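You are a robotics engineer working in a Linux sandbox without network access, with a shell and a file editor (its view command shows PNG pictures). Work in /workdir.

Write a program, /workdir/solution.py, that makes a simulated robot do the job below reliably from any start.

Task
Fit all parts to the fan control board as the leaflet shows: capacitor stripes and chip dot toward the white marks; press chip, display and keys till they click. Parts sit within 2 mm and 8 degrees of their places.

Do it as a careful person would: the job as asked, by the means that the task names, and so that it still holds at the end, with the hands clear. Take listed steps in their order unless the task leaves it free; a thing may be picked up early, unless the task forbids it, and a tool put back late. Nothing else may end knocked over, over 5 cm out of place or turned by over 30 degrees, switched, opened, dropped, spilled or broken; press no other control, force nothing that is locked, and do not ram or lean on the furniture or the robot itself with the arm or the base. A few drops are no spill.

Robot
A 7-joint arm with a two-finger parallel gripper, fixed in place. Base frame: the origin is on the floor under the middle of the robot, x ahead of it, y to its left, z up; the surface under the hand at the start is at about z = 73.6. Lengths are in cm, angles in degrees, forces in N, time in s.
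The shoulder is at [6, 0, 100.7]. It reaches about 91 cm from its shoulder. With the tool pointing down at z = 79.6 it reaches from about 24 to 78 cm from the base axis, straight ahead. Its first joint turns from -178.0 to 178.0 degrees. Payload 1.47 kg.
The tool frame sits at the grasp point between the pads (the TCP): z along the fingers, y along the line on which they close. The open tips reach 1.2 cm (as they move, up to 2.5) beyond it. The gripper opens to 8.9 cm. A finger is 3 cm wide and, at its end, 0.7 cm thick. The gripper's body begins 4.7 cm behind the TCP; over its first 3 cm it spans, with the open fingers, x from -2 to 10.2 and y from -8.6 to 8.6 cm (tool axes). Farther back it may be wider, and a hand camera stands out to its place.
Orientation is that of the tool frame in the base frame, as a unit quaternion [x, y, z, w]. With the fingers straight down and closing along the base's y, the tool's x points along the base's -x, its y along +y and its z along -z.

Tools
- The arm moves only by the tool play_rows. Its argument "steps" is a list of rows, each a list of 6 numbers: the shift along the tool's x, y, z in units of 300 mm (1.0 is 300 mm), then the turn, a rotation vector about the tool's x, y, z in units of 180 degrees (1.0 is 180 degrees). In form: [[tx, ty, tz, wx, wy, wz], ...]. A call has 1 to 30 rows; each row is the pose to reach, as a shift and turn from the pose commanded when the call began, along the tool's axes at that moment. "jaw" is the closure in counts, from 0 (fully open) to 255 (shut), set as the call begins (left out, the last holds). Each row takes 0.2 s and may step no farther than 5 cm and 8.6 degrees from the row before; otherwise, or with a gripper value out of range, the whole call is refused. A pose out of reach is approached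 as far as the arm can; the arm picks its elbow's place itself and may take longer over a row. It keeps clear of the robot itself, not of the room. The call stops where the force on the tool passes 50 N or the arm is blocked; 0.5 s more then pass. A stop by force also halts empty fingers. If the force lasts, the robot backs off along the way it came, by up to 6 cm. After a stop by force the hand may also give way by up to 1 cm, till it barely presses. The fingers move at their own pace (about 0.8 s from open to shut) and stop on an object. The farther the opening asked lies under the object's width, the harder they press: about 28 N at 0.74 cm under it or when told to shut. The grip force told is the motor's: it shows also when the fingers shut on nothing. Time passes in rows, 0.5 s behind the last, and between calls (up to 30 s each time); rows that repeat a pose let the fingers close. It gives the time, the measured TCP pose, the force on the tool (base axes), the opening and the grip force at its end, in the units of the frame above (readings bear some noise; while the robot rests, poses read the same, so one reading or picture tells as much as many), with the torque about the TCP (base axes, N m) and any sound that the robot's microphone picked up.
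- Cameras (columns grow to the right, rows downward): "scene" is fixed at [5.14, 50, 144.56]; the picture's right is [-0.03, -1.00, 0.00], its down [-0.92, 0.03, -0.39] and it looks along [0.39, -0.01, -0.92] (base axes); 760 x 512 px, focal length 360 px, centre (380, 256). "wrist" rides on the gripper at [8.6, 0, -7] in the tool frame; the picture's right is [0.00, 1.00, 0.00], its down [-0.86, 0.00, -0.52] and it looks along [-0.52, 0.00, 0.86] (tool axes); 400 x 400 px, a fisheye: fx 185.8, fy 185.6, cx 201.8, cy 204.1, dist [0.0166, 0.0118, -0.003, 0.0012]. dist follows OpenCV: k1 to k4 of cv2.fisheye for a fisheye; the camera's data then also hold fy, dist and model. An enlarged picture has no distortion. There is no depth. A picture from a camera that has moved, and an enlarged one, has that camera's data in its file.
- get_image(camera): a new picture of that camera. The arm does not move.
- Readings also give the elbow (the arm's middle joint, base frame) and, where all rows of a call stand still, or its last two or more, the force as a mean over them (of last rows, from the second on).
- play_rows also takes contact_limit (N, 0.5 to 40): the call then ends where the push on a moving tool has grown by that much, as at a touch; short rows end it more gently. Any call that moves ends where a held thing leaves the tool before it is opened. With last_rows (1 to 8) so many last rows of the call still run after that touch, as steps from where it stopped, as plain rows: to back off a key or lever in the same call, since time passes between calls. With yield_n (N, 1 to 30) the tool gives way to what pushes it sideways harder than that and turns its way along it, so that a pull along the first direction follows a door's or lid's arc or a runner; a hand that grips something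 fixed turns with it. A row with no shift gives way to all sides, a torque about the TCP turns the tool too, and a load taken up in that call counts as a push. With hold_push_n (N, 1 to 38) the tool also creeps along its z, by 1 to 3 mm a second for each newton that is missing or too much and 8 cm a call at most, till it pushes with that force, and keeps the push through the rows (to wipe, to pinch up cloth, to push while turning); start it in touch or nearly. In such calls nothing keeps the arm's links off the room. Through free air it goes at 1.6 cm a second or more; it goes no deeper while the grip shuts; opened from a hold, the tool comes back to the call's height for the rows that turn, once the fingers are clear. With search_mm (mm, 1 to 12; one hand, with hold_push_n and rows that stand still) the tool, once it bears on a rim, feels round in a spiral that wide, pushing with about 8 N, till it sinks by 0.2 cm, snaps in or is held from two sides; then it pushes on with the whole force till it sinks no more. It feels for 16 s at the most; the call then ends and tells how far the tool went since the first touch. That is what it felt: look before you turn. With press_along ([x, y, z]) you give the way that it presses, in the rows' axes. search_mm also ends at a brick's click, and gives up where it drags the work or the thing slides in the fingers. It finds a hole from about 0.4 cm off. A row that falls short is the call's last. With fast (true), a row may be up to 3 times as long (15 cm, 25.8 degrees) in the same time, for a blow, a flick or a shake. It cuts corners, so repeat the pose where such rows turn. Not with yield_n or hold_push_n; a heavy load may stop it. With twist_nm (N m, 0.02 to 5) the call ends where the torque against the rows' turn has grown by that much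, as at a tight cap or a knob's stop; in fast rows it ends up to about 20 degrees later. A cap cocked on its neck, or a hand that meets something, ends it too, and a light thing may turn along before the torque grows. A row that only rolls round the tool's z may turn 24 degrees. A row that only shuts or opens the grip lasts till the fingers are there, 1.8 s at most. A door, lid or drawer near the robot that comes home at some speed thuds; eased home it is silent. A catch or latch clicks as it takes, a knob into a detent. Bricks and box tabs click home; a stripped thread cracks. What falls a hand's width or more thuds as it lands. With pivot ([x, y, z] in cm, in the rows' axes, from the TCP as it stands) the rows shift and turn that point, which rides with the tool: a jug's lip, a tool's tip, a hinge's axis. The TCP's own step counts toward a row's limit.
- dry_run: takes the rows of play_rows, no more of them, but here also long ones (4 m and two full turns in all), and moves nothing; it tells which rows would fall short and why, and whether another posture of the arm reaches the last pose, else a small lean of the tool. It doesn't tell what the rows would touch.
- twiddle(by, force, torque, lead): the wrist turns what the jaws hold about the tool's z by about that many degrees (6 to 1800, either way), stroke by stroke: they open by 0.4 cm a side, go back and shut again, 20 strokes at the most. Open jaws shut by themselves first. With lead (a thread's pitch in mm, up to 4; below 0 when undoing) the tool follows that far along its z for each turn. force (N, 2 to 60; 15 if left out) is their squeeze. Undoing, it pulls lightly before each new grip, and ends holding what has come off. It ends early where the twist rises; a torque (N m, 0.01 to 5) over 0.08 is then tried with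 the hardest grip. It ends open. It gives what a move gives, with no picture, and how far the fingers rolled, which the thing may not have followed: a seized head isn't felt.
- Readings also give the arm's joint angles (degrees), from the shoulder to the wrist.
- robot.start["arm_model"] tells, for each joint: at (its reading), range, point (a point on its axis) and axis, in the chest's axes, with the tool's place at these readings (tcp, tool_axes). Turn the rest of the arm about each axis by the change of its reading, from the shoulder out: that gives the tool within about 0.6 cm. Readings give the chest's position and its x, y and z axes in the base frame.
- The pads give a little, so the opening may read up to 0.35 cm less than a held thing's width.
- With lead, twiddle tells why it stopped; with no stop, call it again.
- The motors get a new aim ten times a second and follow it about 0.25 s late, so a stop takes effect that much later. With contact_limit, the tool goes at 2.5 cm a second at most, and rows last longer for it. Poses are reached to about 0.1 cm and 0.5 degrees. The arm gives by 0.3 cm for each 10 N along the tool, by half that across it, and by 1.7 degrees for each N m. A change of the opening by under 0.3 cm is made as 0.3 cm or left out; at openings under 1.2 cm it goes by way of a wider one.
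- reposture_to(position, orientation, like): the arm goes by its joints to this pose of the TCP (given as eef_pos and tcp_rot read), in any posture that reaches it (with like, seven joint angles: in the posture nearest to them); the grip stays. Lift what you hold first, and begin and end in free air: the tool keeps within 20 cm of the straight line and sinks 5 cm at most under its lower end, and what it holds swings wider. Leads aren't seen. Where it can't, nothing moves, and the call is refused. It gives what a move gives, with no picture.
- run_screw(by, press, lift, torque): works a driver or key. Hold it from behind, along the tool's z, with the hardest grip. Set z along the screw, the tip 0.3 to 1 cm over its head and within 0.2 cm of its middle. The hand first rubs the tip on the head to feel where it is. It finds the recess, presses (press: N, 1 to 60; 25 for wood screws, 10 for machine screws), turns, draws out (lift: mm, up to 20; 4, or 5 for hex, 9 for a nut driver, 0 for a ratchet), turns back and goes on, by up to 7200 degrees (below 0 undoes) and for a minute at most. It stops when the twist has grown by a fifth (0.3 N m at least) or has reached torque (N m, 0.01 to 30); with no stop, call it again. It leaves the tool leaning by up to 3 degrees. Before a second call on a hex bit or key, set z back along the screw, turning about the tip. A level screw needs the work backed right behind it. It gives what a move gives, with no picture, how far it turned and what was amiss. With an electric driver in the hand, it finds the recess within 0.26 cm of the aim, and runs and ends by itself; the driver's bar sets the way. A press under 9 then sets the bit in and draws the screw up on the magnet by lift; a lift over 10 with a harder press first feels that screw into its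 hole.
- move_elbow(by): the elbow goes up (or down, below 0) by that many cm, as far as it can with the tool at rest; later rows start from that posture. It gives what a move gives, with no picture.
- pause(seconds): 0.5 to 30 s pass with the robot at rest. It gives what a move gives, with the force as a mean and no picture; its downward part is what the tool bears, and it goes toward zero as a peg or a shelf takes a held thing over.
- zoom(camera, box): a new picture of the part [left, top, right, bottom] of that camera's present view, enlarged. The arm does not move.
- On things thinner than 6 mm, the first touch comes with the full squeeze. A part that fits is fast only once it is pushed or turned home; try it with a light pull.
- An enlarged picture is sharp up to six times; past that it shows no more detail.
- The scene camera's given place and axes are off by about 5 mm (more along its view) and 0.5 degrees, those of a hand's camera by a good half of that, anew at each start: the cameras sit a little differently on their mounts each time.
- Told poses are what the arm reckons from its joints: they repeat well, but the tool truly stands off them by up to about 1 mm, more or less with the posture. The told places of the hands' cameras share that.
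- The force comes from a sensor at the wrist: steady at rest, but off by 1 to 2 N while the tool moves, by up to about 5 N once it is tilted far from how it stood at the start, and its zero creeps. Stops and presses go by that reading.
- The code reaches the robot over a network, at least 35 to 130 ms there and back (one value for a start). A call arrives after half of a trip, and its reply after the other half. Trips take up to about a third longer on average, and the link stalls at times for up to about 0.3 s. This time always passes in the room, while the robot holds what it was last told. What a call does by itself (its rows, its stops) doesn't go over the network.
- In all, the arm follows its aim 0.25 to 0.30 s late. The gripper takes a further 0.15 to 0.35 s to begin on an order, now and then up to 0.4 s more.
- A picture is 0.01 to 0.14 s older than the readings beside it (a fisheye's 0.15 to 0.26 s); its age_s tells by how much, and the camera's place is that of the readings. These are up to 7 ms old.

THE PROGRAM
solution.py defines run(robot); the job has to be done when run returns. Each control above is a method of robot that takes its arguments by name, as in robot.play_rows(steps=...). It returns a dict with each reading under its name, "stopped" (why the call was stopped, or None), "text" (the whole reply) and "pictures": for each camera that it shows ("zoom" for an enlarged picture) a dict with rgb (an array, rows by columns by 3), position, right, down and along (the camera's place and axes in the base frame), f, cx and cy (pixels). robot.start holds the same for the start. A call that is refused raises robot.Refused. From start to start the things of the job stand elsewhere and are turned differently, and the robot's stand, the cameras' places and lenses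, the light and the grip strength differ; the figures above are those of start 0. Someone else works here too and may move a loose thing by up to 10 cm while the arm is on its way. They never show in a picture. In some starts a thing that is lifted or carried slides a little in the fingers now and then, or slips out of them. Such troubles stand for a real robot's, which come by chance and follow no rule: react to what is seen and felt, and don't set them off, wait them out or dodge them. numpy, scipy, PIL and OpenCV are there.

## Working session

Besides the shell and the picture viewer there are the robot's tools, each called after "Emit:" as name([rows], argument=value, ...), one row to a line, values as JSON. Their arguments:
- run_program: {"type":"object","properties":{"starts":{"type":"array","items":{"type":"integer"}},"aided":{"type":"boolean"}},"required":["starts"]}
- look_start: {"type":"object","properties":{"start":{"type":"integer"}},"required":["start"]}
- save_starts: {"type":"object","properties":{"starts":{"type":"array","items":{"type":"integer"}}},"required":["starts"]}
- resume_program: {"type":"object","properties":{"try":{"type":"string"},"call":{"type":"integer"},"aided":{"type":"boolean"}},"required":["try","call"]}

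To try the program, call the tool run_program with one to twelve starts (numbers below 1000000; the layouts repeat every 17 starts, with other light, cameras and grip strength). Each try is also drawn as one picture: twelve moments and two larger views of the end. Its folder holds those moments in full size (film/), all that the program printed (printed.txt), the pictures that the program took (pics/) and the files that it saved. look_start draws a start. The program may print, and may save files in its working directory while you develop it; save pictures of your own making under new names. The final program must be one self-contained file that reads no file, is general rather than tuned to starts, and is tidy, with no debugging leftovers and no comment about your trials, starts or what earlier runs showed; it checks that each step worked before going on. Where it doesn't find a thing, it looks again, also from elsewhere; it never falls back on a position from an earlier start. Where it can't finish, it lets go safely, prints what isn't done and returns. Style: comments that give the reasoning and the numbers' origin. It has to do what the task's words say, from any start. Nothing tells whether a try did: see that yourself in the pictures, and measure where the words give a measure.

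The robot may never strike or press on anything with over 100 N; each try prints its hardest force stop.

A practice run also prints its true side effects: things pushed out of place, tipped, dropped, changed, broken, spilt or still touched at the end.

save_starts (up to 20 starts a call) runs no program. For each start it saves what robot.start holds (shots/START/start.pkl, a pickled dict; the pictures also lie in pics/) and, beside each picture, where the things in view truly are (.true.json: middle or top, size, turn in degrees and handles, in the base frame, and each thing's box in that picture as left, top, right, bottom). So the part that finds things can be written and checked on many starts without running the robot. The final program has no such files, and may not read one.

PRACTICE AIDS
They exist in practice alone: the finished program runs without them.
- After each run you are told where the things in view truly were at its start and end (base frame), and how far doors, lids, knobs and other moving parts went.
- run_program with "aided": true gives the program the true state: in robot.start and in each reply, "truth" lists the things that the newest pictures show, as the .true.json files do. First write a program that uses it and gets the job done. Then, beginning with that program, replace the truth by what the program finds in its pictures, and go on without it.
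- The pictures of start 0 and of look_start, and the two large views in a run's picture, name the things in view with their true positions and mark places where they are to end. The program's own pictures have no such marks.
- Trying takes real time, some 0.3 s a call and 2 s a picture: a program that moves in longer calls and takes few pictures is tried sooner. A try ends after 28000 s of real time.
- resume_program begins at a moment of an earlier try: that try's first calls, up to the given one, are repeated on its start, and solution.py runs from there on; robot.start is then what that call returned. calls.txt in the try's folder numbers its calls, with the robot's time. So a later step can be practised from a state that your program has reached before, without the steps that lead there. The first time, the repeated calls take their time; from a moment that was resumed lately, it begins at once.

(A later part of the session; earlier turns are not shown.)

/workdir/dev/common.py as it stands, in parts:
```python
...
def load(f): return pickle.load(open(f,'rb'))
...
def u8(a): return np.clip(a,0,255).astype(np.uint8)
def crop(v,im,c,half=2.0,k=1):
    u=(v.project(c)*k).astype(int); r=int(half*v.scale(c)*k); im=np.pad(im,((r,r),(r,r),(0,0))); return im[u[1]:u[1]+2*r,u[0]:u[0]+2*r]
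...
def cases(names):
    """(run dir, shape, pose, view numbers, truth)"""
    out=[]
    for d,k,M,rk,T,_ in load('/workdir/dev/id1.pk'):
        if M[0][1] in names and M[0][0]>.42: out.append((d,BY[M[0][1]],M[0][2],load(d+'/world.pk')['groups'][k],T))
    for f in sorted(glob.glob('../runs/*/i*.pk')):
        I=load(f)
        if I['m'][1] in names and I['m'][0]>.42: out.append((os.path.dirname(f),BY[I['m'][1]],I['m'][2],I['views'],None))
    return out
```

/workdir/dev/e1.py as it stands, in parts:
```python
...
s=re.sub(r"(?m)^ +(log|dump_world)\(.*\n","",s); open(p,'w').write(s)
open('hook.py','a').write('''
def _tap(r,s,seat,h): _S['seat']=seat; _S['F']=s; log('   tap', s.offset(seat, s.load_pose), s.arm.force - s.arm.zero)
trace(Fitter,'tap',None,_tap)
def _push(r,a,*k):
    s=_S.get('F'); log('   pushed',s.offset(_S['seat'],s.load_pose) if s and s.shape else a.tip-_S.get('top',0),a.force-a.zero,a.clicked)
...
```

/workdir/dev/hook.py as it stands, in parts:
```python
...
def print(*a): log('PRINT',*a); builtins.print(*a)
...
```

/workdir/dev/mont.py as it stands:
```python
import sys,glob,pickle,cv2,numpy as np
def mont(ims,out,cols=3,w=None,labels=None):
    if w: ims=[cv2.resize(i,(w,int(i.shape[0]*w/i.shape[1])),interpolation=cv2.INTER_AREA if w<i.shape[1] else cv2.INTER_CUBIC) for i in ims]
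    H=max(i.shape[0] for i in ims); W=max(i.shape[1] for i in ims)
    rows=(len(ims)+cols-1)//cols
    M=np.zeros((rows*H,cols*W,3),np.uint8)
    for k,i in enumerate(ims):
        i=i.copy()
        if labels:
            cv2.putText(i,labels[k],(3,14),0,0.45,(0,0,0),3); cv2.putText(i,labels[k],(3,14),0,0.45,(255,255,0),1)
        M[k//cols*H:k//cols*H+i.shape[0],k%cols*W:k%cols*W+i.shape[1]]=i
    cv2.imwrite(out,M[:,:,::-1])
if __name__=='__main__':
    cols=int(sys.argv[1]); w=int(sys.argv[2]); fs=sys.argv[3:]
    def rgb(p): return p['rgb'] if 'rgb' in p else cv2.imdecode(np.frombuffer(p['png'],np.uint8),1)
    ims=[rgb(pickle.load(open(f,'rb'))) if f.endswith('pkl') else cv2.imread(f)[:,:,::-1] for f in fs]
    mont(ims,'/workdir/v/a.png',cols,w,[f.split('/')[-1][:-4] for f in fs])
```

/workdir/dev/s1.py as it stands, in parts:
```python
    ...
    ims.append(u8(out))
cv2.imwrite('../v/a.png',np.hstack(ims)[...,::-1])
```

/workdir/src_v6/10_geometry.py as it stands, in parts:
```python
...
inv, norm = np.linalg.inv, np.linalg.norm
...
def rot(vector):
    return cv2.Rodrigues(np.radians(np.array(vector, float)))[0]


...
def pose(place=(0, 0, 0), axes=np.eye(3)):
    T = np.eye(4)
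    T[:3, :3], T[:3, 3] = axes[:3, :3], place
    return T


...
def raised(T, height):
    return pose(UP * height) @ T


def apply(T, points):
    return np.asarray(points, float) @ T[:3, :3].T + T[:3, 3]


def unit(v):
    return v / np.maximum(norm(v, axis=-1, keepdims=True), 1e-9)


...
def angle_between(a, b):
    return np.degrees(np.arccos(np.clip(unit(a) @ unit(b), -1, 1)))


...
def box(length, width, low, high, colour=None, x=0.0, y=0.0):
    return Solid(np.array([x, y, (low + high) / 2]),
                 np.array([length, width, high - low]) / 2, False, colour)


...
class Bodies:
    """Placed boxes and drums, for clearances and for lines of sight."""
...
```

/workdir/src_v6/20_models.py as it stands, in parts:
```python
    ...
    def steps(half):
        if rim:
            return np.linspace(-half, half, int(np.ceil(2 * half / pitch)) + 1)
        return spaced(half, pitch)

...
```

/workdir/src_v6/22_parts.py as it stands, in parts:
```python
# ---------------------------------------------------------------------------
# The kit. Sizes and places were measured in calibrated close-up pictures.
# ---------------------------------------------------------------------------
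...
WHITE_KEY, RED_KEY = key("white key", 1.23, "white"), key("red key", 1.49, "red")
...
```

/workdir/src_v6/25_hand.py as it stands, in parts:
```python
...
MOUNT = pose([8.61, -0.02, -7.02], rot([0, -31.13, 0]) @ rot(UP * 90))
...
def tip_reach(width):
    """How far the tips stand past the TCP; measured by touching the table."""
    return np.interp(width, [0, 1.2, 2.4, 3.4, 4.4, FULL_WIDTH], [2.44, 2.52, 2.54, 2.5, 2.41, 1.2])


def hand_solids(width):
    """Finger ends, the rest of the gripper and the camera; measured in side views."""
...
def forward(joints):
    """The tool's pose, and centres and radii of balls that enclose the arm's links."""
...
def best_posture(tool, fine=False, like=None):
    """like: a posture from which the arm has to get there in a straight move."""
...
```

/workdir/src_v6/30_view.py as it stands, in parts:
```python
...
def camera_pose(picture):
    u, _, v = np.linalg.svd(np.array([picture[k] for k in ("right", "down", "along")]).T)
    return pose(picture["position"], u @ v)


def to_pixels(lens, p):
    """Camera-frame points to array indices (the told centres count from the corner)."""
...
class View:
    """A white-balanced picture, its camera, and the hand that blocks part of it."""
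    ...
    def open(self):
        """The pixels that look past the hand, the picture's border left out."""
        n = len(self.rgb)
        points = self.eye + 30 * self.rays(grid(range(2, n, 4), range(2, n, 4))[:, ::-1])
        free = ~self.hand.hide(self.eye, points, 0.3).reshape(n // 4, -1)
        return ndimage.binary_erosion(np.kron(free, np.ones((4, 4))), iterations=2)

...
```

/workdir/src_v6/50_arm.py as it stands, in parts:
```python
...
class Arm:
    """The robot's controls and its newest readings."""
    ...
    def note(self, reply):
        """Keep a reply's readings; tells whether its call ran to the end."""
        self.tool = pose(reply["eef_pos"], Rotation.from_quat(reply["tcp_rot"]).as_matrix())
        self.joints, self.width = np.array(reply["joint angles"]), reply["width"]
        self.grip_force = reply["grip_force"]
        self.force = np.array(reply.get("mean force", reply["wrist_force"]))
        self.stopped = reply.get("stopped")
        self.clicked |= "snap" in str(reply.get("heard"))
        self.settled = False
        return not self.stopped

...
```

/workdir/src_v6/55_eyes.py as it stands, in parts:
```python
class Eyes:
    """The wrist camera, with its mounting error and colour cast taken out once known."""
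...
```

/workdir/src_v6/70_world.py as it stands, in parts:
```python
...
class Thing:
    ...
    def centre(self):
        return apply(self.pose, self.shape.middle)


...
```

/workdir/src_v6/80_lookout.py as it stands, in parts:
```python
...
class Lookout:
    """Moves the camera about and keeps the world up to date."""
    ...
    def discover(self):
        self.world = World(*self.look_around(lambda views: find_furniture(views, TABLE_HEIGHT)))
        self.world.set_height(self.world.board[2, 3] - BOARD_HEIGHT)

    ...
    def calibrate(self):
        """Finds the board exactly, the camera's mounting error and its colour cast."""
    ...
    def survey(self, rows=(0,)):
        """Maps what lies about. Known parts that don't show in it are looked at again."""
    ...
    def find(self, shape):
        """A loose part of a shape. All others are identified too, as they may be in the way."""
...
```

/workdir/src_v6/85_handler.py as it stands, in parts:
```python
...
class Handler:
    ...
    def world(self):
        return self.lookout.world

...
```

View /workdir/runs/037_start102/film.png

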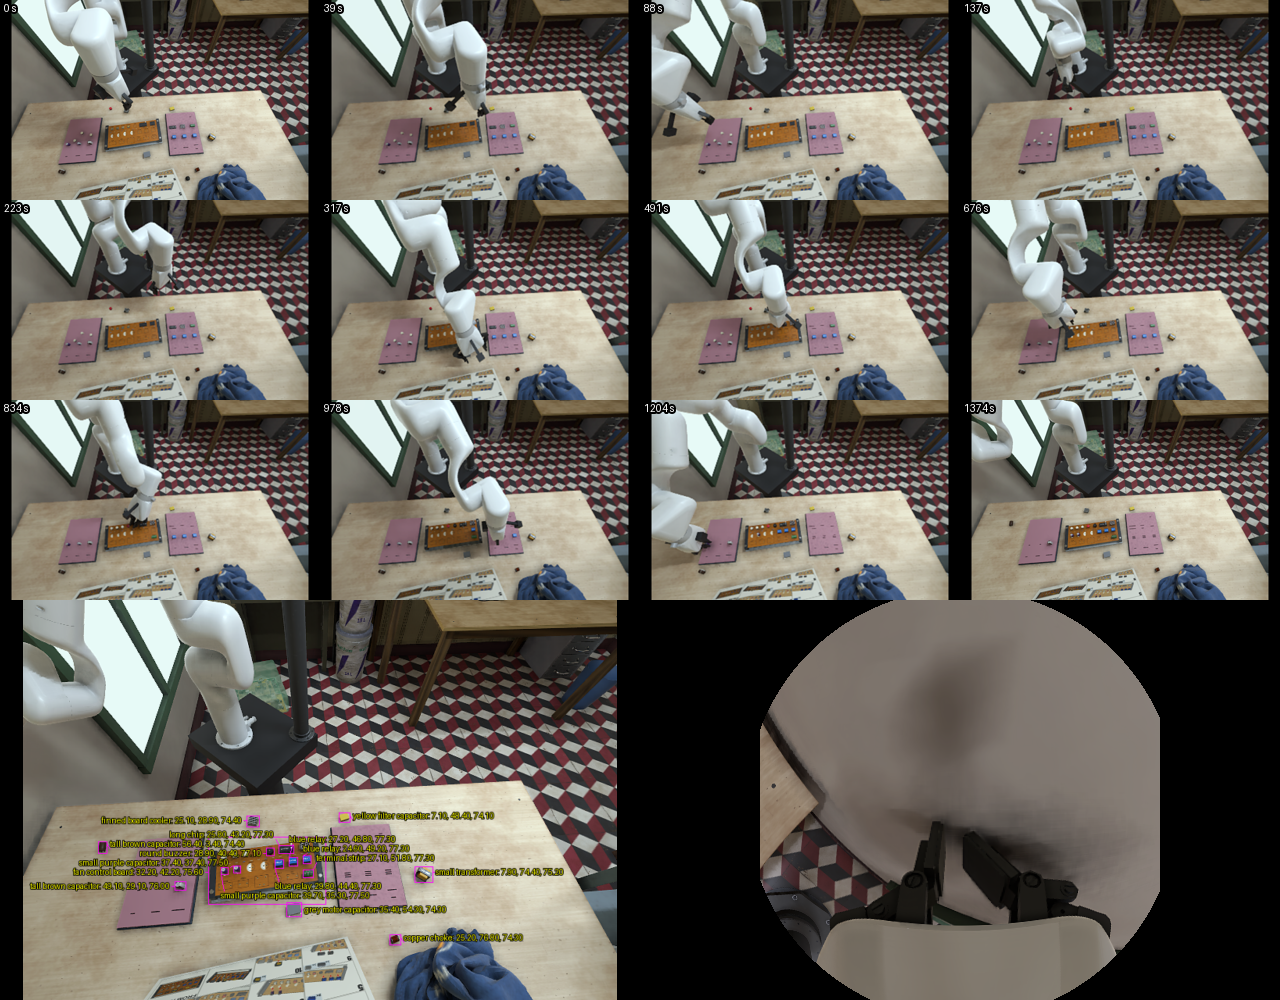

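View /workdir/runs/037_start103/film.png

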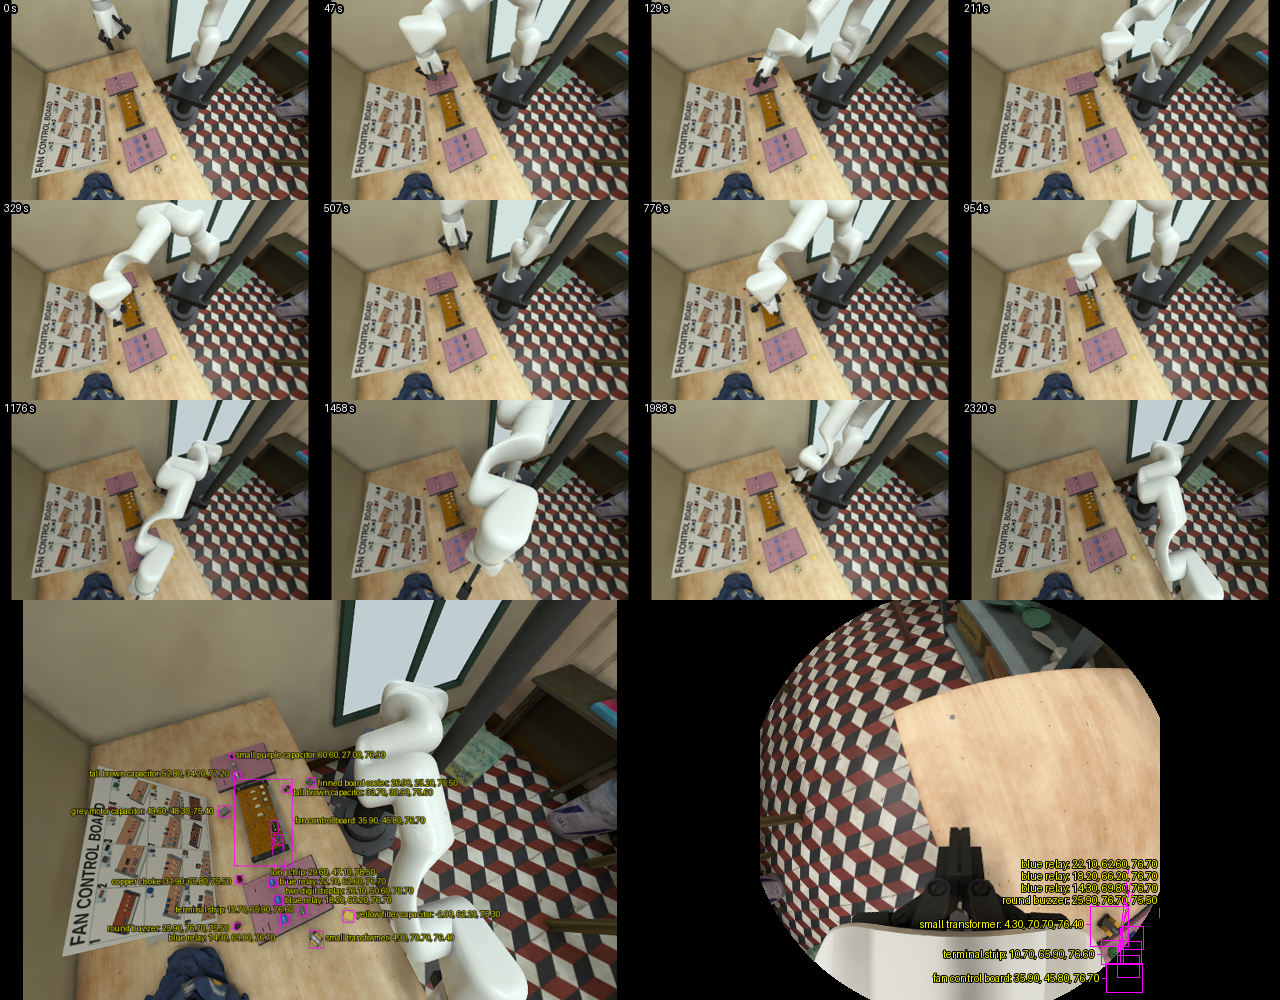

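View /workdir/runs/037_start106/film.png

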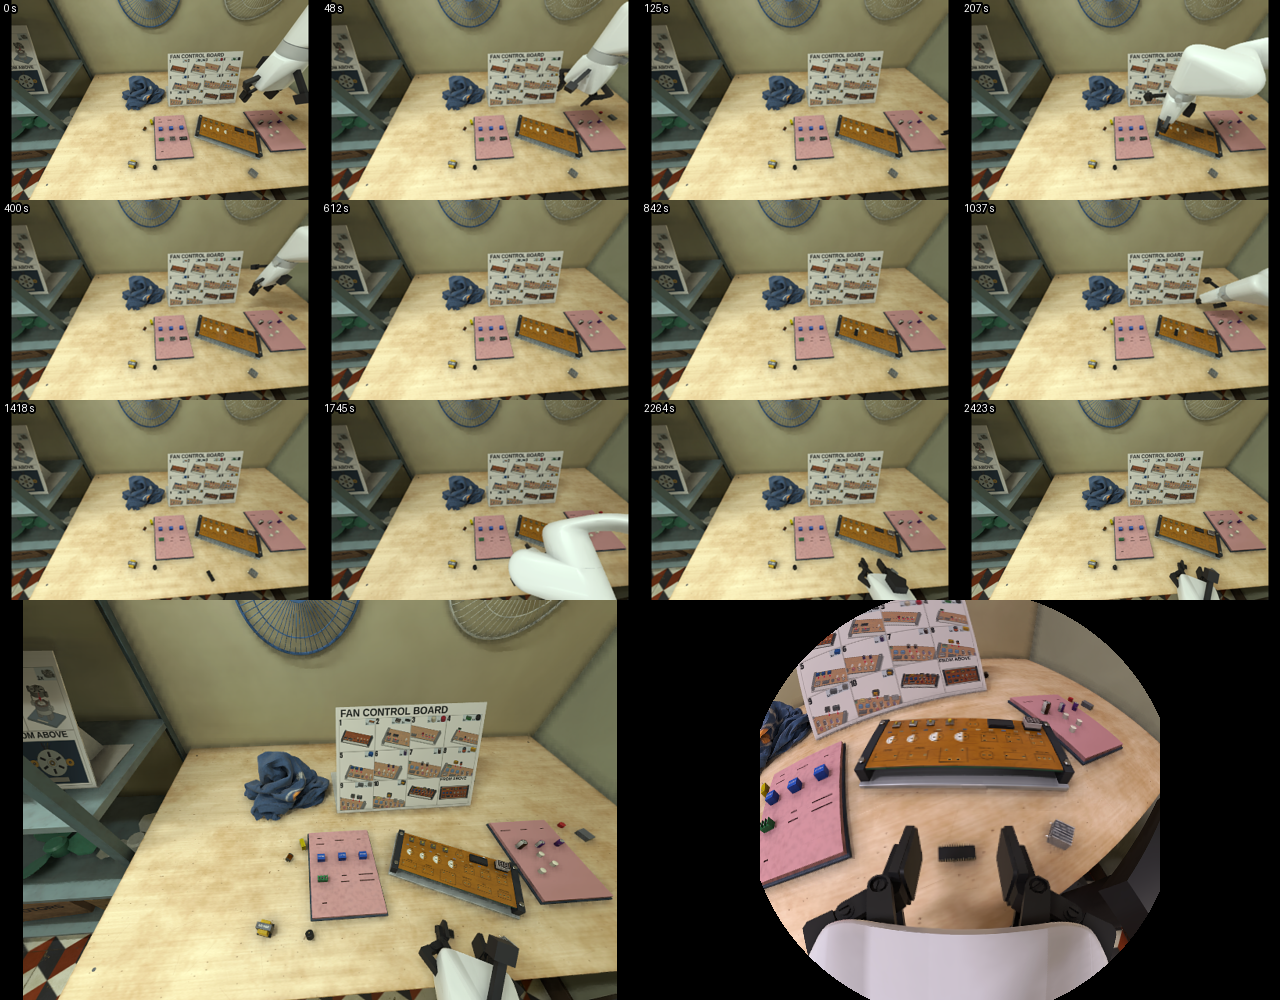

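View /workdir/runs/037_start112/film.png

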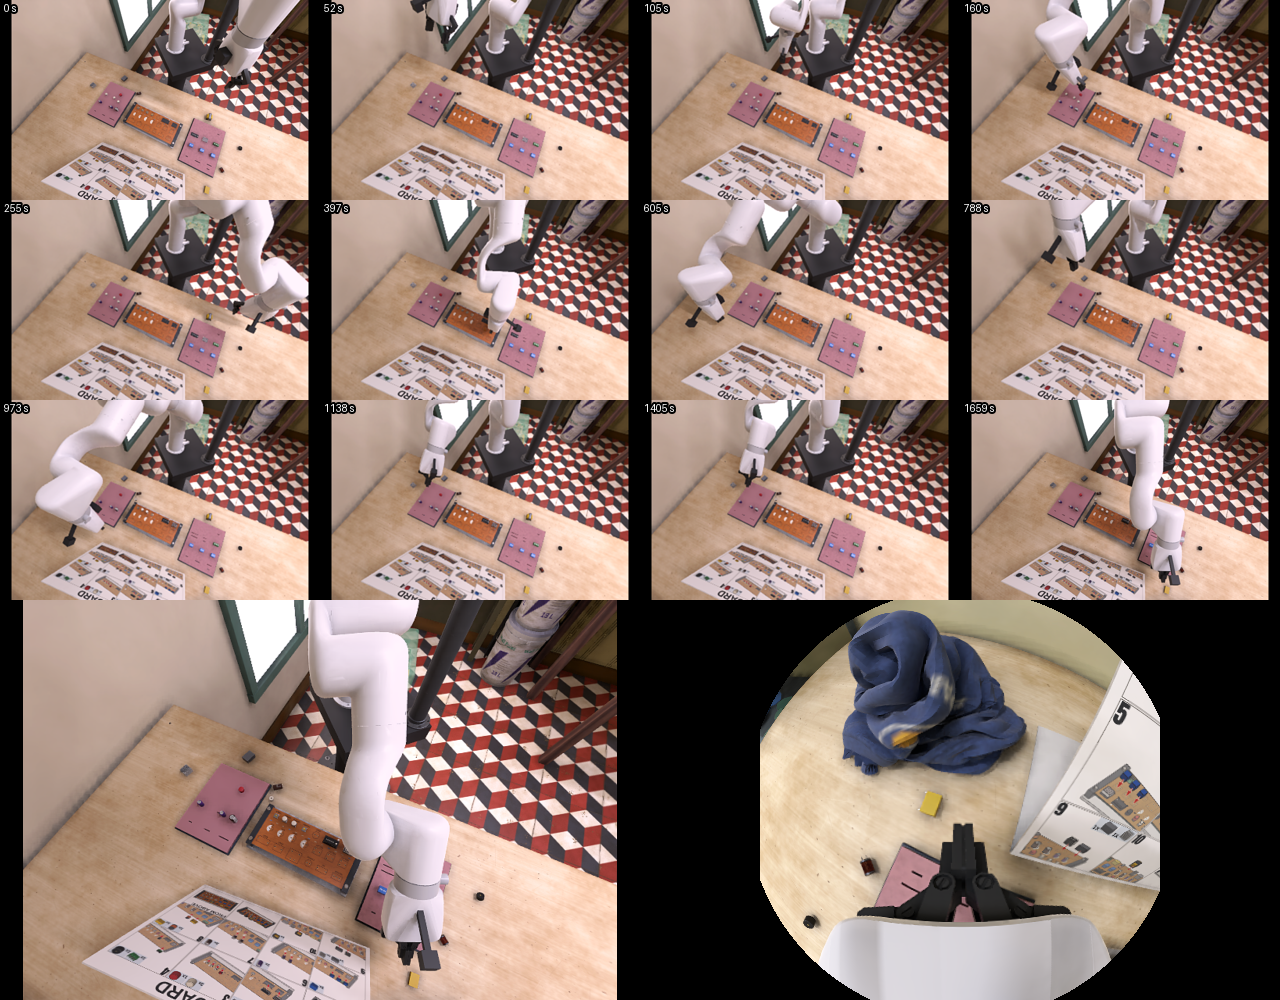

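```bash
cd /workdir/dev; cat > replay.py <<'E'
"""Runs the looking part of the program on the pictures that a try took (no robot)."""
from common import *
import re
class Fake:
    class Refused(Exception): pass
    def __init__(s,d,top):
        s.d=d; s.top=top; fs=sorted(glob.glob(d+'/pics/*_zoom.json'),key=lambda f:int(os.path.basename(f).split('_')[0]))
        s.fs=fs; s.L=[json.load(open(f)) for f in fs]; s.k=0
        s.w=json.load(open(sorted(f for f in glob.glob(d+'/pics/0*_wrist.json'))[0]))
        s.T=camera_pose(s.w)@inv(MOUNT); s.q=best_posture(s.T,True)[0]; s.width=8.87; s.start=s.r(); s.miss=0
    def r(s,**k): return dict({'eef_pos':s.T[:3,3],'tcp_rot':Rotation.from_matrix(s.T[:3,:3]).as_quat(),'joint angles':s.q,'width':s.width,'grip_force':0,'wrist_force':[0,0,0]},**k)
    def get_image(s,camera): return {'pictures':{'wrist':s.w}}
    def pause(s,seconds): return s.r()
    def reposture_to(s,position,like,orientation): s.q=np.array(like); s.T=forward(s.q)[0]; return s.r()
    def play_rows(s,steps,jaw=None,contact_limit=None):
        if jaw is not None: s.width=8.87*(1-jaw/255)
        x=np.array(steps[-1]); s.T=s.T@pose(x[:3]*30,rot(x[3:]*180)); low=s.top-(s.T[2,3]-tip_reach(s.width))
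        if low>0: s.T=raised(s.T,low)
        s.q=best_posture(s.T,True)[0]; return s.r(stopped='touch' if low>0 else None)
    def pic(s,k): return dict(s.L[k],rgb=cv2.imread(s.fs[k][:-4]+'png')[...,::-1].copy(),n=k)
    def zoom(s,camera,box):
        C=s.T@MOUNT; u=(np.array(box[:2])+box[2:])/2-[s.w['cx'],s.w['cy']]; a=norm(u)/s.w['f']; w=C[:3,:3]@np.r_[unit(u)*np.sin(a),np.cos(a)]
        c=np.array([norm(C[:3,3]-l['position'])+angle_between(w,np.array(l['along']))/3+.002*abs(k-s.k) for k,l in enumerate(s.L)])
        s.k=int(c.argmin()); s.miss=c.min(); return {'pictures':{'zoom':s.pic(s.k)}}
def begin(run,top):
    R=Fake('../runs/'+run,top); arm=Arm(R); L=Lookout(arm,Eyes(arm)); L.discover(); L.calibrate(); return R,L
def view(R,L,k,width=0):
    p=R.pic(k); T=camera_pose(p)@inv(MOUNT); v=View(p['rgb']*L.eyes.gains,p,camera_pose(p)@L.eyes.error,Bodies([(T,sum(hand_solids(width)[:2],[]))])); v.tool=T; return v
def showing(R,L,point,least=8):
    out=[]
    for k,l in enumerate(R.L):
        p=apply(inv(camera_pose(l)@L.eyes.error),point); u=to_pixels(l,p)
        if p[2]>0 and (u>20).all() and (u<380).all() and l['f']/p[2]>least: out.append((k,round(l['f']/p[2])))
    return out
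def sheet(ims,c,f='../v/a.png'):
    ims=list(ims)
    while len(ims)%c: ims.append(0*ims[0])
    cv2.imwrite(f,np.vstack([np.hstack(ims[i:i+c]) for i in range(0,len(ims),c)])[...,::-1])
def tile(v,c,half=3,size=200,text='',im=None):
    im=cv2.resize(crop(v,u8(v.rgb) if im is None else im,c,half),(size,size),interpolation=cv2.INTER_CUBIC); cv2.putText(im,str(text),(3,16),0,.5,(0,0,255),2); return im
E
grep -m3 -E "id .*red key|camera" ../runs/036_start52/log.txt | cut -c1-200
cat > a5.py <<'E'
from replay import *
import common
R,L=begin('037_start103',76.7+.95); print(R.k,R.miss,L.eyes.gains,L.world.board[:3,3]); L.survey(); print(R.k,R.miss)
for p in L.world.patches: print(p.centre.round(1),round(p.strength,2),len(p.cells),end=' | ')
pickle.dump((L.eyes.error,L.eyes.gains),open('c103.pk','wb'))
_id=common.identify
def ident(views,cells,*a):
    m=_id(views,cells,*a); print([v.lens['n'] for v in views],round(R.miss,1),cells.mean(0).round(1),round(m.score,2),m.shape and m.shape.name,m.way_is_clear,flush=True); return m
common.identify=ident
L.rediscover=lambda:sys.exit()
L.find(RED_KEY)
E
timeout 500 python3 a5.py
```

```text
[42 50s/47 v16] camera [ 0.04 -0.38 -0.16] [-0.04  0.22 -0.33] board [35.93 45.84 77.32] -45.34 holes [18, 10, 19, 10, 18, 12, 17, 10, 20, 9] miss [0.01 0.01 0.   0.02 0.02 0.01 0.01 0.01 0.01 0.01]
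[179 204s/263 v87]  id [84, 85, 86] [63.81 38.58 74.12] 0.57 red key True T[-0.05 -0.01 -0.08] tilt 180/180 yaw 70
[535 684s/926 v177]  id [174, 175, 176] [56.14  5.79 74.12] 0.66 red key True T[-0.02  0.06 -0.03] tilt 90/90 yaw -108
269 9.046093027709643 [0.973 0.953 1.083] [35.911 45.8   77.65 ]
43 10.061993891224231
[63.8 38.7 75.2] 6.69 68 | [22.1 62.8 76.7] 4.57 130 | [18.2 66.4 76.7] 4.77 135 | [14.4 69.9 76.7] 4.51 122 | [32.4 65.5 75.2] 3.86 97 | [10.7 65.9 76.7] 4.21 107 | [25.9 76.6 75.2] 2.54 123 | [50.  48.2 75.3] 1.97 297 | [23.9 71.9 75.2] 2.11 520 | [ 4.2 71.  75.3] 2.32 334 | [64.  47.7 75.3] 1.32 204 | [11.6 93.2 75.2] 0.95 49 | [29.8 83.4 75.2] 0.38 51 | [15.4 88.4 75.2] 0.39 31 | [-20.6 104.2  75.2] 1.19 106 | [-29.5  94.6  75.2] 1.08 84 | [-38.5  84.9  75.3] 1.19 24 | [-36.1  87.4  75.2] 0.89 40 | [78, 79, 83] 13.3 [63.8 38.7 74.4] 0.35 chip False
[78, 79, 83, 78, 220, 211] 12.3 [63.8 38.7 74.4] 0.36 chip False
[78, 79, 83, 78, 220, 211] 12.3 [63.8 38.7 74.4] 0.18 choke False
[339, 333, 76] 12.7 [64.  47.7 74.5] 0.0 None False
[84, 473, 142] 13.8 [50.  48.2 74.5] 0.0 None False
[151, 345, 120] 15.7 [32.4 65.5 74.4] 0.0 None False
[130, 240, 112] 15.4 [22.1 62.8 75.9] 0.0 None False
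[137, 239, 117] 15.2 [18.2 66.4 75.9] 0.0 None False
[226, 482, 126] 16.2 [23.9 71.9 74.4] 0.0 None False
[166, 482, 126] 15.5 [25.9 76.6 74.4] 0.0 None False
[165, 482, 489] 14.3 [29.8 83.4 74.4] 0.0 None False
[161, 129, 130] 12.5 [14.4 69.9 75.9] 0.51 relay True
[137, 133, 134] 14.8 [10.7 65.9 75.9] 0.65 terminal strip True
[135, 136, 137] 15.1 [ 4.2 71.  74.5] 0.63 transformer True
[135, 136, 137] 15.1 [ 3.5 71.3 74.4] 0.07 chip False
[159, 348, 349] 13.9 [15.4 88.4 74.4] 0.09 display False
[341, 342, 343] 10.8 [11.6 93.2 74.4] 0.0 None False
[229, 230, 229] 14.3 [-29.5  94.6  74.4] 0.0 None False
[227, 228, 229] 9.1 [-36.1  87.4  74.4] 0.2 chip True
[361, 228, 229] 9.1 [-38.5  84.9  74.5] 0.27 display False
```

```bash
cd /workdir && ls && ls dev && wc -l src/*.py && cat dev/replay.py && cat dev/a5.py
```

```text
build.py
dev
pics
runs
shots
solution.py
solution_v6.py
src
src_v1
src_v2
src_v3
src_v4
src_v5
src_v6
start0
summ.py
v
a1.py
a2.py
a3.py
a4.py
a5.py
ba.py
base0.py
base1.py
base2.py
c103.pk
cal0.py
cal14.pk
cal9.pk
cal9b.pk
common.py
dims.py
dims2.py
e1.py
e2.py
e3.py
e4.py
e5.py
ed.py
h1.pk
h1.py
h2.pk
h2.py
h3.py
hook.py
id0.pk
id1.pk
k1.py
k2.py
lg
lg.sh
lint.py
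mont.py
p1.py
p2.py
p3.py
p4.py
p5.py
p6.py
p7.py
p7.txt
poses.pk
q1.py
q2.py
q3.py
q4.py
q5.py
q6.py
q7.py
q8.py
r1.py
r10.py
r11.py
r2.py
r3.py
r4.py
r5.py
r6.py
r7.py
r8.py
r9.py
replay.py
res.py
s1.py
s2.py
s3.py
src_old
t1.py
t10.py
t11.py
t12.py
t2.py
t3.py
t3b.py
t4.py
t5.py
t6.py
t7.pk
t7.py
t8.py
t9.py
tr.sh
u1.py
u2.py
u3.py
u4.py
u5.py
u6.pk
u6.py
u7.py
u8.py
x1.py
x2.py
x3.py
x4.py
z.py
    25 src/00_head.py
   145 src/10_geometry.py
   149 src/20_models.py
   144 src/22_parts.py
   118 src/25_hand.py
   141 src/30_view.py
    79 src/40_fit.py
   224 src/45_identify.py
   181 src/50_arm.py
    42 src/55_eyes.py
   122 src/60_furniture.py
    89 src/62_board.py
   107 src/64_patches.py
   114 src/70_world.py
   294 src/80_lookout.py
   347 src/82_grips.py
   194 src/85_handler.py
   239 src/90_fitter.py
  2754 total
"""Runs the looking part of the program on the pictures that a try took (no robot)."""
from common import *
import re
class Fake:
    class Refused(Exception): pass
    def __init__(s,d,top):
        s.d=d; s.top=top; fs=sorted(glob.glob(d+'/pics/*_zoom.json'),key=lambda f:int(os.path.basename(f).split('_')[0]))
        s.fs=fs; s.L=[json.load(open(f)) for f in fs]; s.k=0
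        s.w=json.load(open(sorted(f for f in glob.glob(d+'/pics/0*_wrist.json'))[0]))
        s.T=camera_pose(s.w)@inv(MOUNT); s.q=best_posture(s.T,True)[0]; s.width=8.87; s.start=s.r(); s.miss=0
    def r(s,**k): return dict({'eef_pos':s.T[:3,3],'tcp_rot':Rotation.from_matrix(s.T[:3,:3]).as_quat(),'joint angles':s.q,'width':s.width,'grip_force':0,'wrist_force':[0,0,0]},**k)
    def get_image(s,camera): return {'pictures':{'wrist':s.w}}
    def pause(s,seconds): return s.r()
    def reposture_to(s,position,like,orientation): s.q=np.array(like); s.T=forward(s.q)[0]; return s.r()
    def play_rows(s,steps,jaw=None,contact_limit=None):
        if jaw is not None: s.width=8.87*(1-jaw/255)
        x=np.array(steps[-1]); s.T=s.T@pose(x[:3]*30,rot(x[3:]*180)); low=s.top-(s.T[2,3]-tip_reach(s.width))
        if low>0: s.T=raised(s.T,low)
        s.q=best_posture(s.T,True)[0]; return s.r(stopped='touch' if low>0 else None)
    def pic(s,k): return dict(s.L[k],rgb=cv2.imread(s.fs[k][:-4]+'png')[...,::-1].copy(),n=k)
    def zoom(s,camera,box):
        C=s.T@MOUNT; u=(np.array(box[:2])+box[2:])/2-[s.w['cx'],s.w['cy']]; a=norm(u)/s.w['f']; w=C[:3,:3]@np.r_[unit(u)*np.sin(a),np.cos(a)]
        c=np.array([norm(C[:3,3]-l['position'])+angle_between(w,np.array(l['along']))/3+.002*abs(k-s.k) for k,l in enumerate(s.L)])
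        s.k=int(c.argmin()); s.miss=c.min(); return {'pictures':{'zoom':s.pic(s.k)}}
def begin(run,top):
    R=Fake('../runs/'+run,top); arm=Arm(R); L=Lookout(arm,Eyes(arm)); L.discover(); L.calibrate(); return R,L
def view(R,L,k,width=0):
    p=R.pic(k); T=camera_pose(p)@inv(MOUNT); v=View(p['rgb']*L.eyes.gains,p,camera_pose(p)@L.eyes.error,Bodies([(T,sum(hand_solids(width)[:2],[]))])); v.tool=T; return v
def showing(R,L,point,least=8):
    out=[]
    for k,l in enumerate(R.L):
        p=apply(inv(camera_pose(l)@L.eyes.error),point); u=to_pixels(l,p)
        if p[2]>0 and (u>20).all() and (u<380).all() and l['f']/p[2]>least: out.append((k,round(l['f']/p[2])))
    return out
def sheet(ims,c,f='../v/a.png'):
    ims=list(ims)
    while len(ims)%c: ims.append(0*ims[0])
    cv2.imwrite(f,np.vstack([np.hstack(ims[i:i+c]) for i in range(0,len(ims),c)])[...,::-1])
def tile(v,c,half=3,size=200,text='',im=None):
    im=cv2.resize(crop(v,u8(v.rgb) if im is None else im,c,half),(size,size),interpolation=cv2.INTER_CUBIC); cv2.putText(im,str(text),(3,16),0,.5,(0,0,255),2); return im
from replay import *
import common
R,L=begin('037_start103',76.7+.95); print(R.k,R.miss,L.eyes.gains,L.world.board[:3,3]); L.survey(); print(R.k,R.miss)
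for p in L.world.patches: print(p.centre.round(1),round(p.strength,2),len(p.cells),end=' | ')
pickle.dump((L.eyes.error,L.eyes.gains),open('c103.pk','wb'))
_id=common.identify
def ident(views,cells,*a):
    m=_id(views,cells,*a); print([v.lens['n'] for v in views],round(R.miss,1),cells.mean(0).round(1),round(m.score,2),m.shape and m.shape.name,m.way_is_clear,flush=True); return m
common.identify=ident
L.rediscover=lambda:sys.exit()
L.find(RED_KEY)
```

```bash
cd /workdir && cat src/50_arm.py src/55_eyes.py
```

```text
# ---------------------------------------------------------------------------
# Moving
# ---------------------------------------------------------------------------

GIVE = np.array([0.015, 0.015, 0.04])  # cm for each newton: the arm's, and downward the pads' too


class Trouble(Exception):
    """A step did not work; whoever catches this looks again and tries anew."""
    weight = 1  # toward giving a part up


class NoWay(Trouble):
    """The arm cannot get to a pose."""


class Setback(Trouble):
    """A trouble that is not worth more than two further tries."""
    weight = 3


FAULTS = (Trouble, ValueError)  # the latter comes from a fit that has nothing to go on


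def leaning(azimuth, lean=0.0, twist=0.0):
    """Tool axes that point down and outward by the lean; untwisted, the camera is outermost."""
    return turns(2, azimuth) @ turns(1, -lean) @ turns(2, twist) @ turns(0, 180)


def azimuth_of(point):
    return heading(point - SHOULDER)


class Arm:
    """The robot's controls and its newest readings."""

    def __init__(self, robot):
        self.robot = robot
        self.load = np.zeros((0, 3))  # points over the held part, in the tool frame
        self.clicked = False
        self.note(robot.start)
        self.zero = self.force  # the force read while nothing was touched
        self.given = 0 * UP     # how far a push has given way to the side

    def note(self, reply):
        """Keep a reply's readings; tells whether its call ran to the end."""
        self.tool = pose(reply["eef_pos"], Rotation.from_quat(reply["tcp_rot"]).as_matrix())
        self.joints, self.width = np.array(reply["joint angles"]), reply["width"]
        self.grip_force = reply["grip_force"]
        self.force = np.array(reply.get("mean force", reply["wrist_force"]))
        self.stopped = reply.get("stopped")
        self.clicked |= "snap" in str(reply.get("heard"))
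        self.settled = False
        return not self.stopped

    def settle(self):
        """A picture lags the readings by 0.2 s, and the arm still creeps 0.1 cm after a move."""
        if not self.settled:
            self.note(self.robot.pause(seconds=0.7))
            self.settled = True

    @property
    def tip(self):
        return apply(self.tool, UP * tip_reach(self.width))

    def shift(self, way=0 * UP, turn=0 * UP, pace=2.5, rest=2, width=None, **options):
        """A straight move in base axes, at pace cm a row; rest rows let the arm settle."""
        count = min(int(max(norm(way) / pace, norm(turn) / 5)) + 1, 30 - rest)
        shares = np.arange(1, count + 1) / count
        if "contact_limit" not in options:
            shares = np.sin(shares * np.pi / 2)
        if width is not None:
            options["jaw"] = int(np.clip(round(255 * (1 - width / FULL_WIDTH)), 0, 255))
        row = np.r_[way @ self.tool[:3, :3] / 30, turn @ self.tool[:3, :3] / 180]
        steps = np.outer(np.r_[shares, np.ones(rest)], row).tolist()
        return self.note(self.robot.play_rows(steps=steps, **options))

    def move(self, goal, **options):
        return self.shift(goal[:3, 3] - self.tool[:3, 3], rotvec(goal @ inv(self.tool)), **options)

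    def set_width(self, width):
        self.shift(width=width, rest=1)

    def touch(self, way, force=3.0):
        """Creep along the way; tells whether something was met. A stop acts 0.25 s late, which
        at 0.5 cm/s adds 4 N."""
        return not self.shift(way, pace=0.1, contact_limit=force)

    @property
    def bearing(self):
        return (self.force - self.zero)[2]

    def push(self, force, done):
        """Bears down in steps, up to a force. Left alone the arm would also push sideways, with
        some 40 % of that, which shifts the board; so it gives way to the side."""
        for _ in range(10):
            if self.bearing > force or done():
                break
            way = GIVE * [*(self.force - self.zero)[:2], -min(9, force + 3 - self.bearing)]
            self.given = self.given + way * [1, 1, 0]
            self.shift(way, pace=0.2)

    def ease(self, lift=0.0):
        """Takes the push off by the way it came, and rises."""
        self.shift(UP * (GIVE[2] * self.bearing + lift) - self.given)
        self.given = 0 * UP

    def gap(self, bodies, joints):
        tool = forward(joints)[0]
        load = bodies.distance(apply(tool, self.load)).min() if len(self.load) else np.inf
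        return min(body_gap(bodies, tool, self.width, joints),
                   finger_gap(bodies, tool, self.width), load)

    def route(self, goal, bodies, refused):
        """Postures to pass through so that turning the joints evenly keeps clear of the bodies.

        refused: pairs of postures between which the robot found no way.
        """
        first, (last, strain) = self.joints, best_posture(goal, fine=True)
        if np.isinf(strain):
            raise NoWay("the arm does not reach there")
        needed = min(2.0, 0.7 * self.gap(bodies, first) - 0.1, 0.7 * self.gap(bodies, last) - 0.1)
        stops = [first, last]
        for tool, joints in ((self.tool, first), (goal, last)):
            inward = -ring(azimuth_of(tool[:3, 3]))
            for way in (6 * UP, 12 * UP + 6 * inward):
                posture, strain = best_posture(pose(way) @ tool)
                stops += [posture] * bool(np.isfinite(strain))
            # Drawn in, 30 cm over the table, the hand is free to turn any way.
            stops += [np.array([joints[0], -20, 0, 120, 0, 80, q[6]]) for q in (first, last)]
        queue, reached = [(0.0, [0])], set()
        while queue:
            cost, path = heappop(queue)
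            if path[-1] in reached:
                continue
            if len(path) > 1:
                a, b = stops[path[-2]], stops[path[-1]]
                between = np.linspace(a, b, int(np.abs(b - a).max() / 2.5) + 3)[1:]
                if (any(np.abs(leg - [a, b]).max() < 3 for leg in refused)
                        or any(self.gap(bodies, q) < needed for q in between)):
                    continue
            if path[-1] == 1:
                return [stops[k] for k in path[1:]]
            reached.add(path[-1])
            for k, stop in enumerate(stops):
                heappush(queue, (cost + 100 + norm(stop - stops[path[-1]]), path + [k]))
        raise NoWay("no free way leads there")

    def turn_joints(self, joints):
        """Wide swings are halved. The robot goes straight by its joints only if the tool keeps
        near the straight line (20 cm, and 5 cm under it), and refuses to swing a load far."""
        goal = forward(joints)[0]
        ends = np.array([self.tool[:3, 3], goal[:3, 3]])
        way = np.array([forward(q)[0][:3, 3] for q in np.linspace(self.joints, joints, 9)])
        if (norm(way - np.linspace(*ends, 9), axis=1).max() < 17
                and way[:, 2].min() > ends[:, 2].min() - 4):
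            try:
                if self.note(self.robot.reposture_to(
                        position=goal[:3, 3].tolist(), like=joints.tolist(),
                        orientation=Rotation.from_matrix(goal[:3, :3]).as_quat().tolist())):
                    return
                kind = Trouble if "left the tool" in self.stopped else Setback
                raise kind(f"stopped on the way ({self.stopped})")
            except self.robot.Refused:
                if np.abs(joints - self.joints).max() < 20:
                    raise
        self.turn_joints((self.joints + joints) / 2)
        self.turn_joints(joints)

    def travel(self, goal, bodies):
        refused = []
        while len(refused) < 5:
            try:
                for joints in self.route(goal, bodies, refused):
                    self.turn_joints(joints)
                return
            except self.robot.Refused:
                refused.append(np.array([self.joints, joints]))
        raise NoWay("the robot finds no way there")


class Eyes:
    """The wrist camera, with its mounting error and colour cast taken out once known."""

    SHARPEST = 33  # half the side of the box that is enlarged six times

    def __init__(self, arm):
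        self.arm = arm
        self.lens = arm.robot.get_image(camera="wrist")["pictures"]["wrist"]
        self.error, self.gains = pose(), np.ones(3, np.float32)

    def zoom(self, corners):
        self.arm.settle()
        corners = np.clip(np.round(corners), 0, 400).astype(int).tolist()
        picture = self.arm.robot.zoom(camera="wrist", box=corners)["pictures"]["zoom"]
        ends, gripper, _ = hand_solids(self.arm.width)
        return View(picture["rgb"] * self.gains, picture, camera_pose(picture) @ self.error,
                    Bodies([(self.arm.tool, ends + gripper)]))

    def frames(self, tool, point):
        """Whether the camera has the point well inside its picture, above the finger tips."""
        u, v = to_pixels(self.lens, apply(inv(tool @ MOUNT), point)) - 200
        return v < 0 and np.hypot(u, v) < 155

    def look(self, point, half):
        """An enlarged view that reaches at least half (cm) to each side of a point."""
        p = apply(inv(self.arm.tool @ MOUNT @ self.error), point)
        reach = max(self.SHARPEST, self.lens["f"] * np.arctan(half / norm(p)))
        centre = np.clip(to_pixels(self.lens, p), 10, 390)
        return self.zoom(np.r_[centre - reach, centre + reach])

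    def vantage(self, eye, point, bodies, twists=(0, 45, -45, 90, -90, 140, -140)):
        """A free tool pose that puts the camera at the eye with the point in view, or None."""
        for twist, lean in product(twists, (0, 15, 30, 45)):
            axes = leaning(azimuth_of(point), lean, twist)
            tool = pose(eye - axes @ MOUNT[:3, 3], axes)
            if self.frames(tool, point):
                joints, strain = best_posture(tool)
                if strain < 1.5 and self.arm.gap(bodies, joints) > 2.0:
                    return tool
        return None
```

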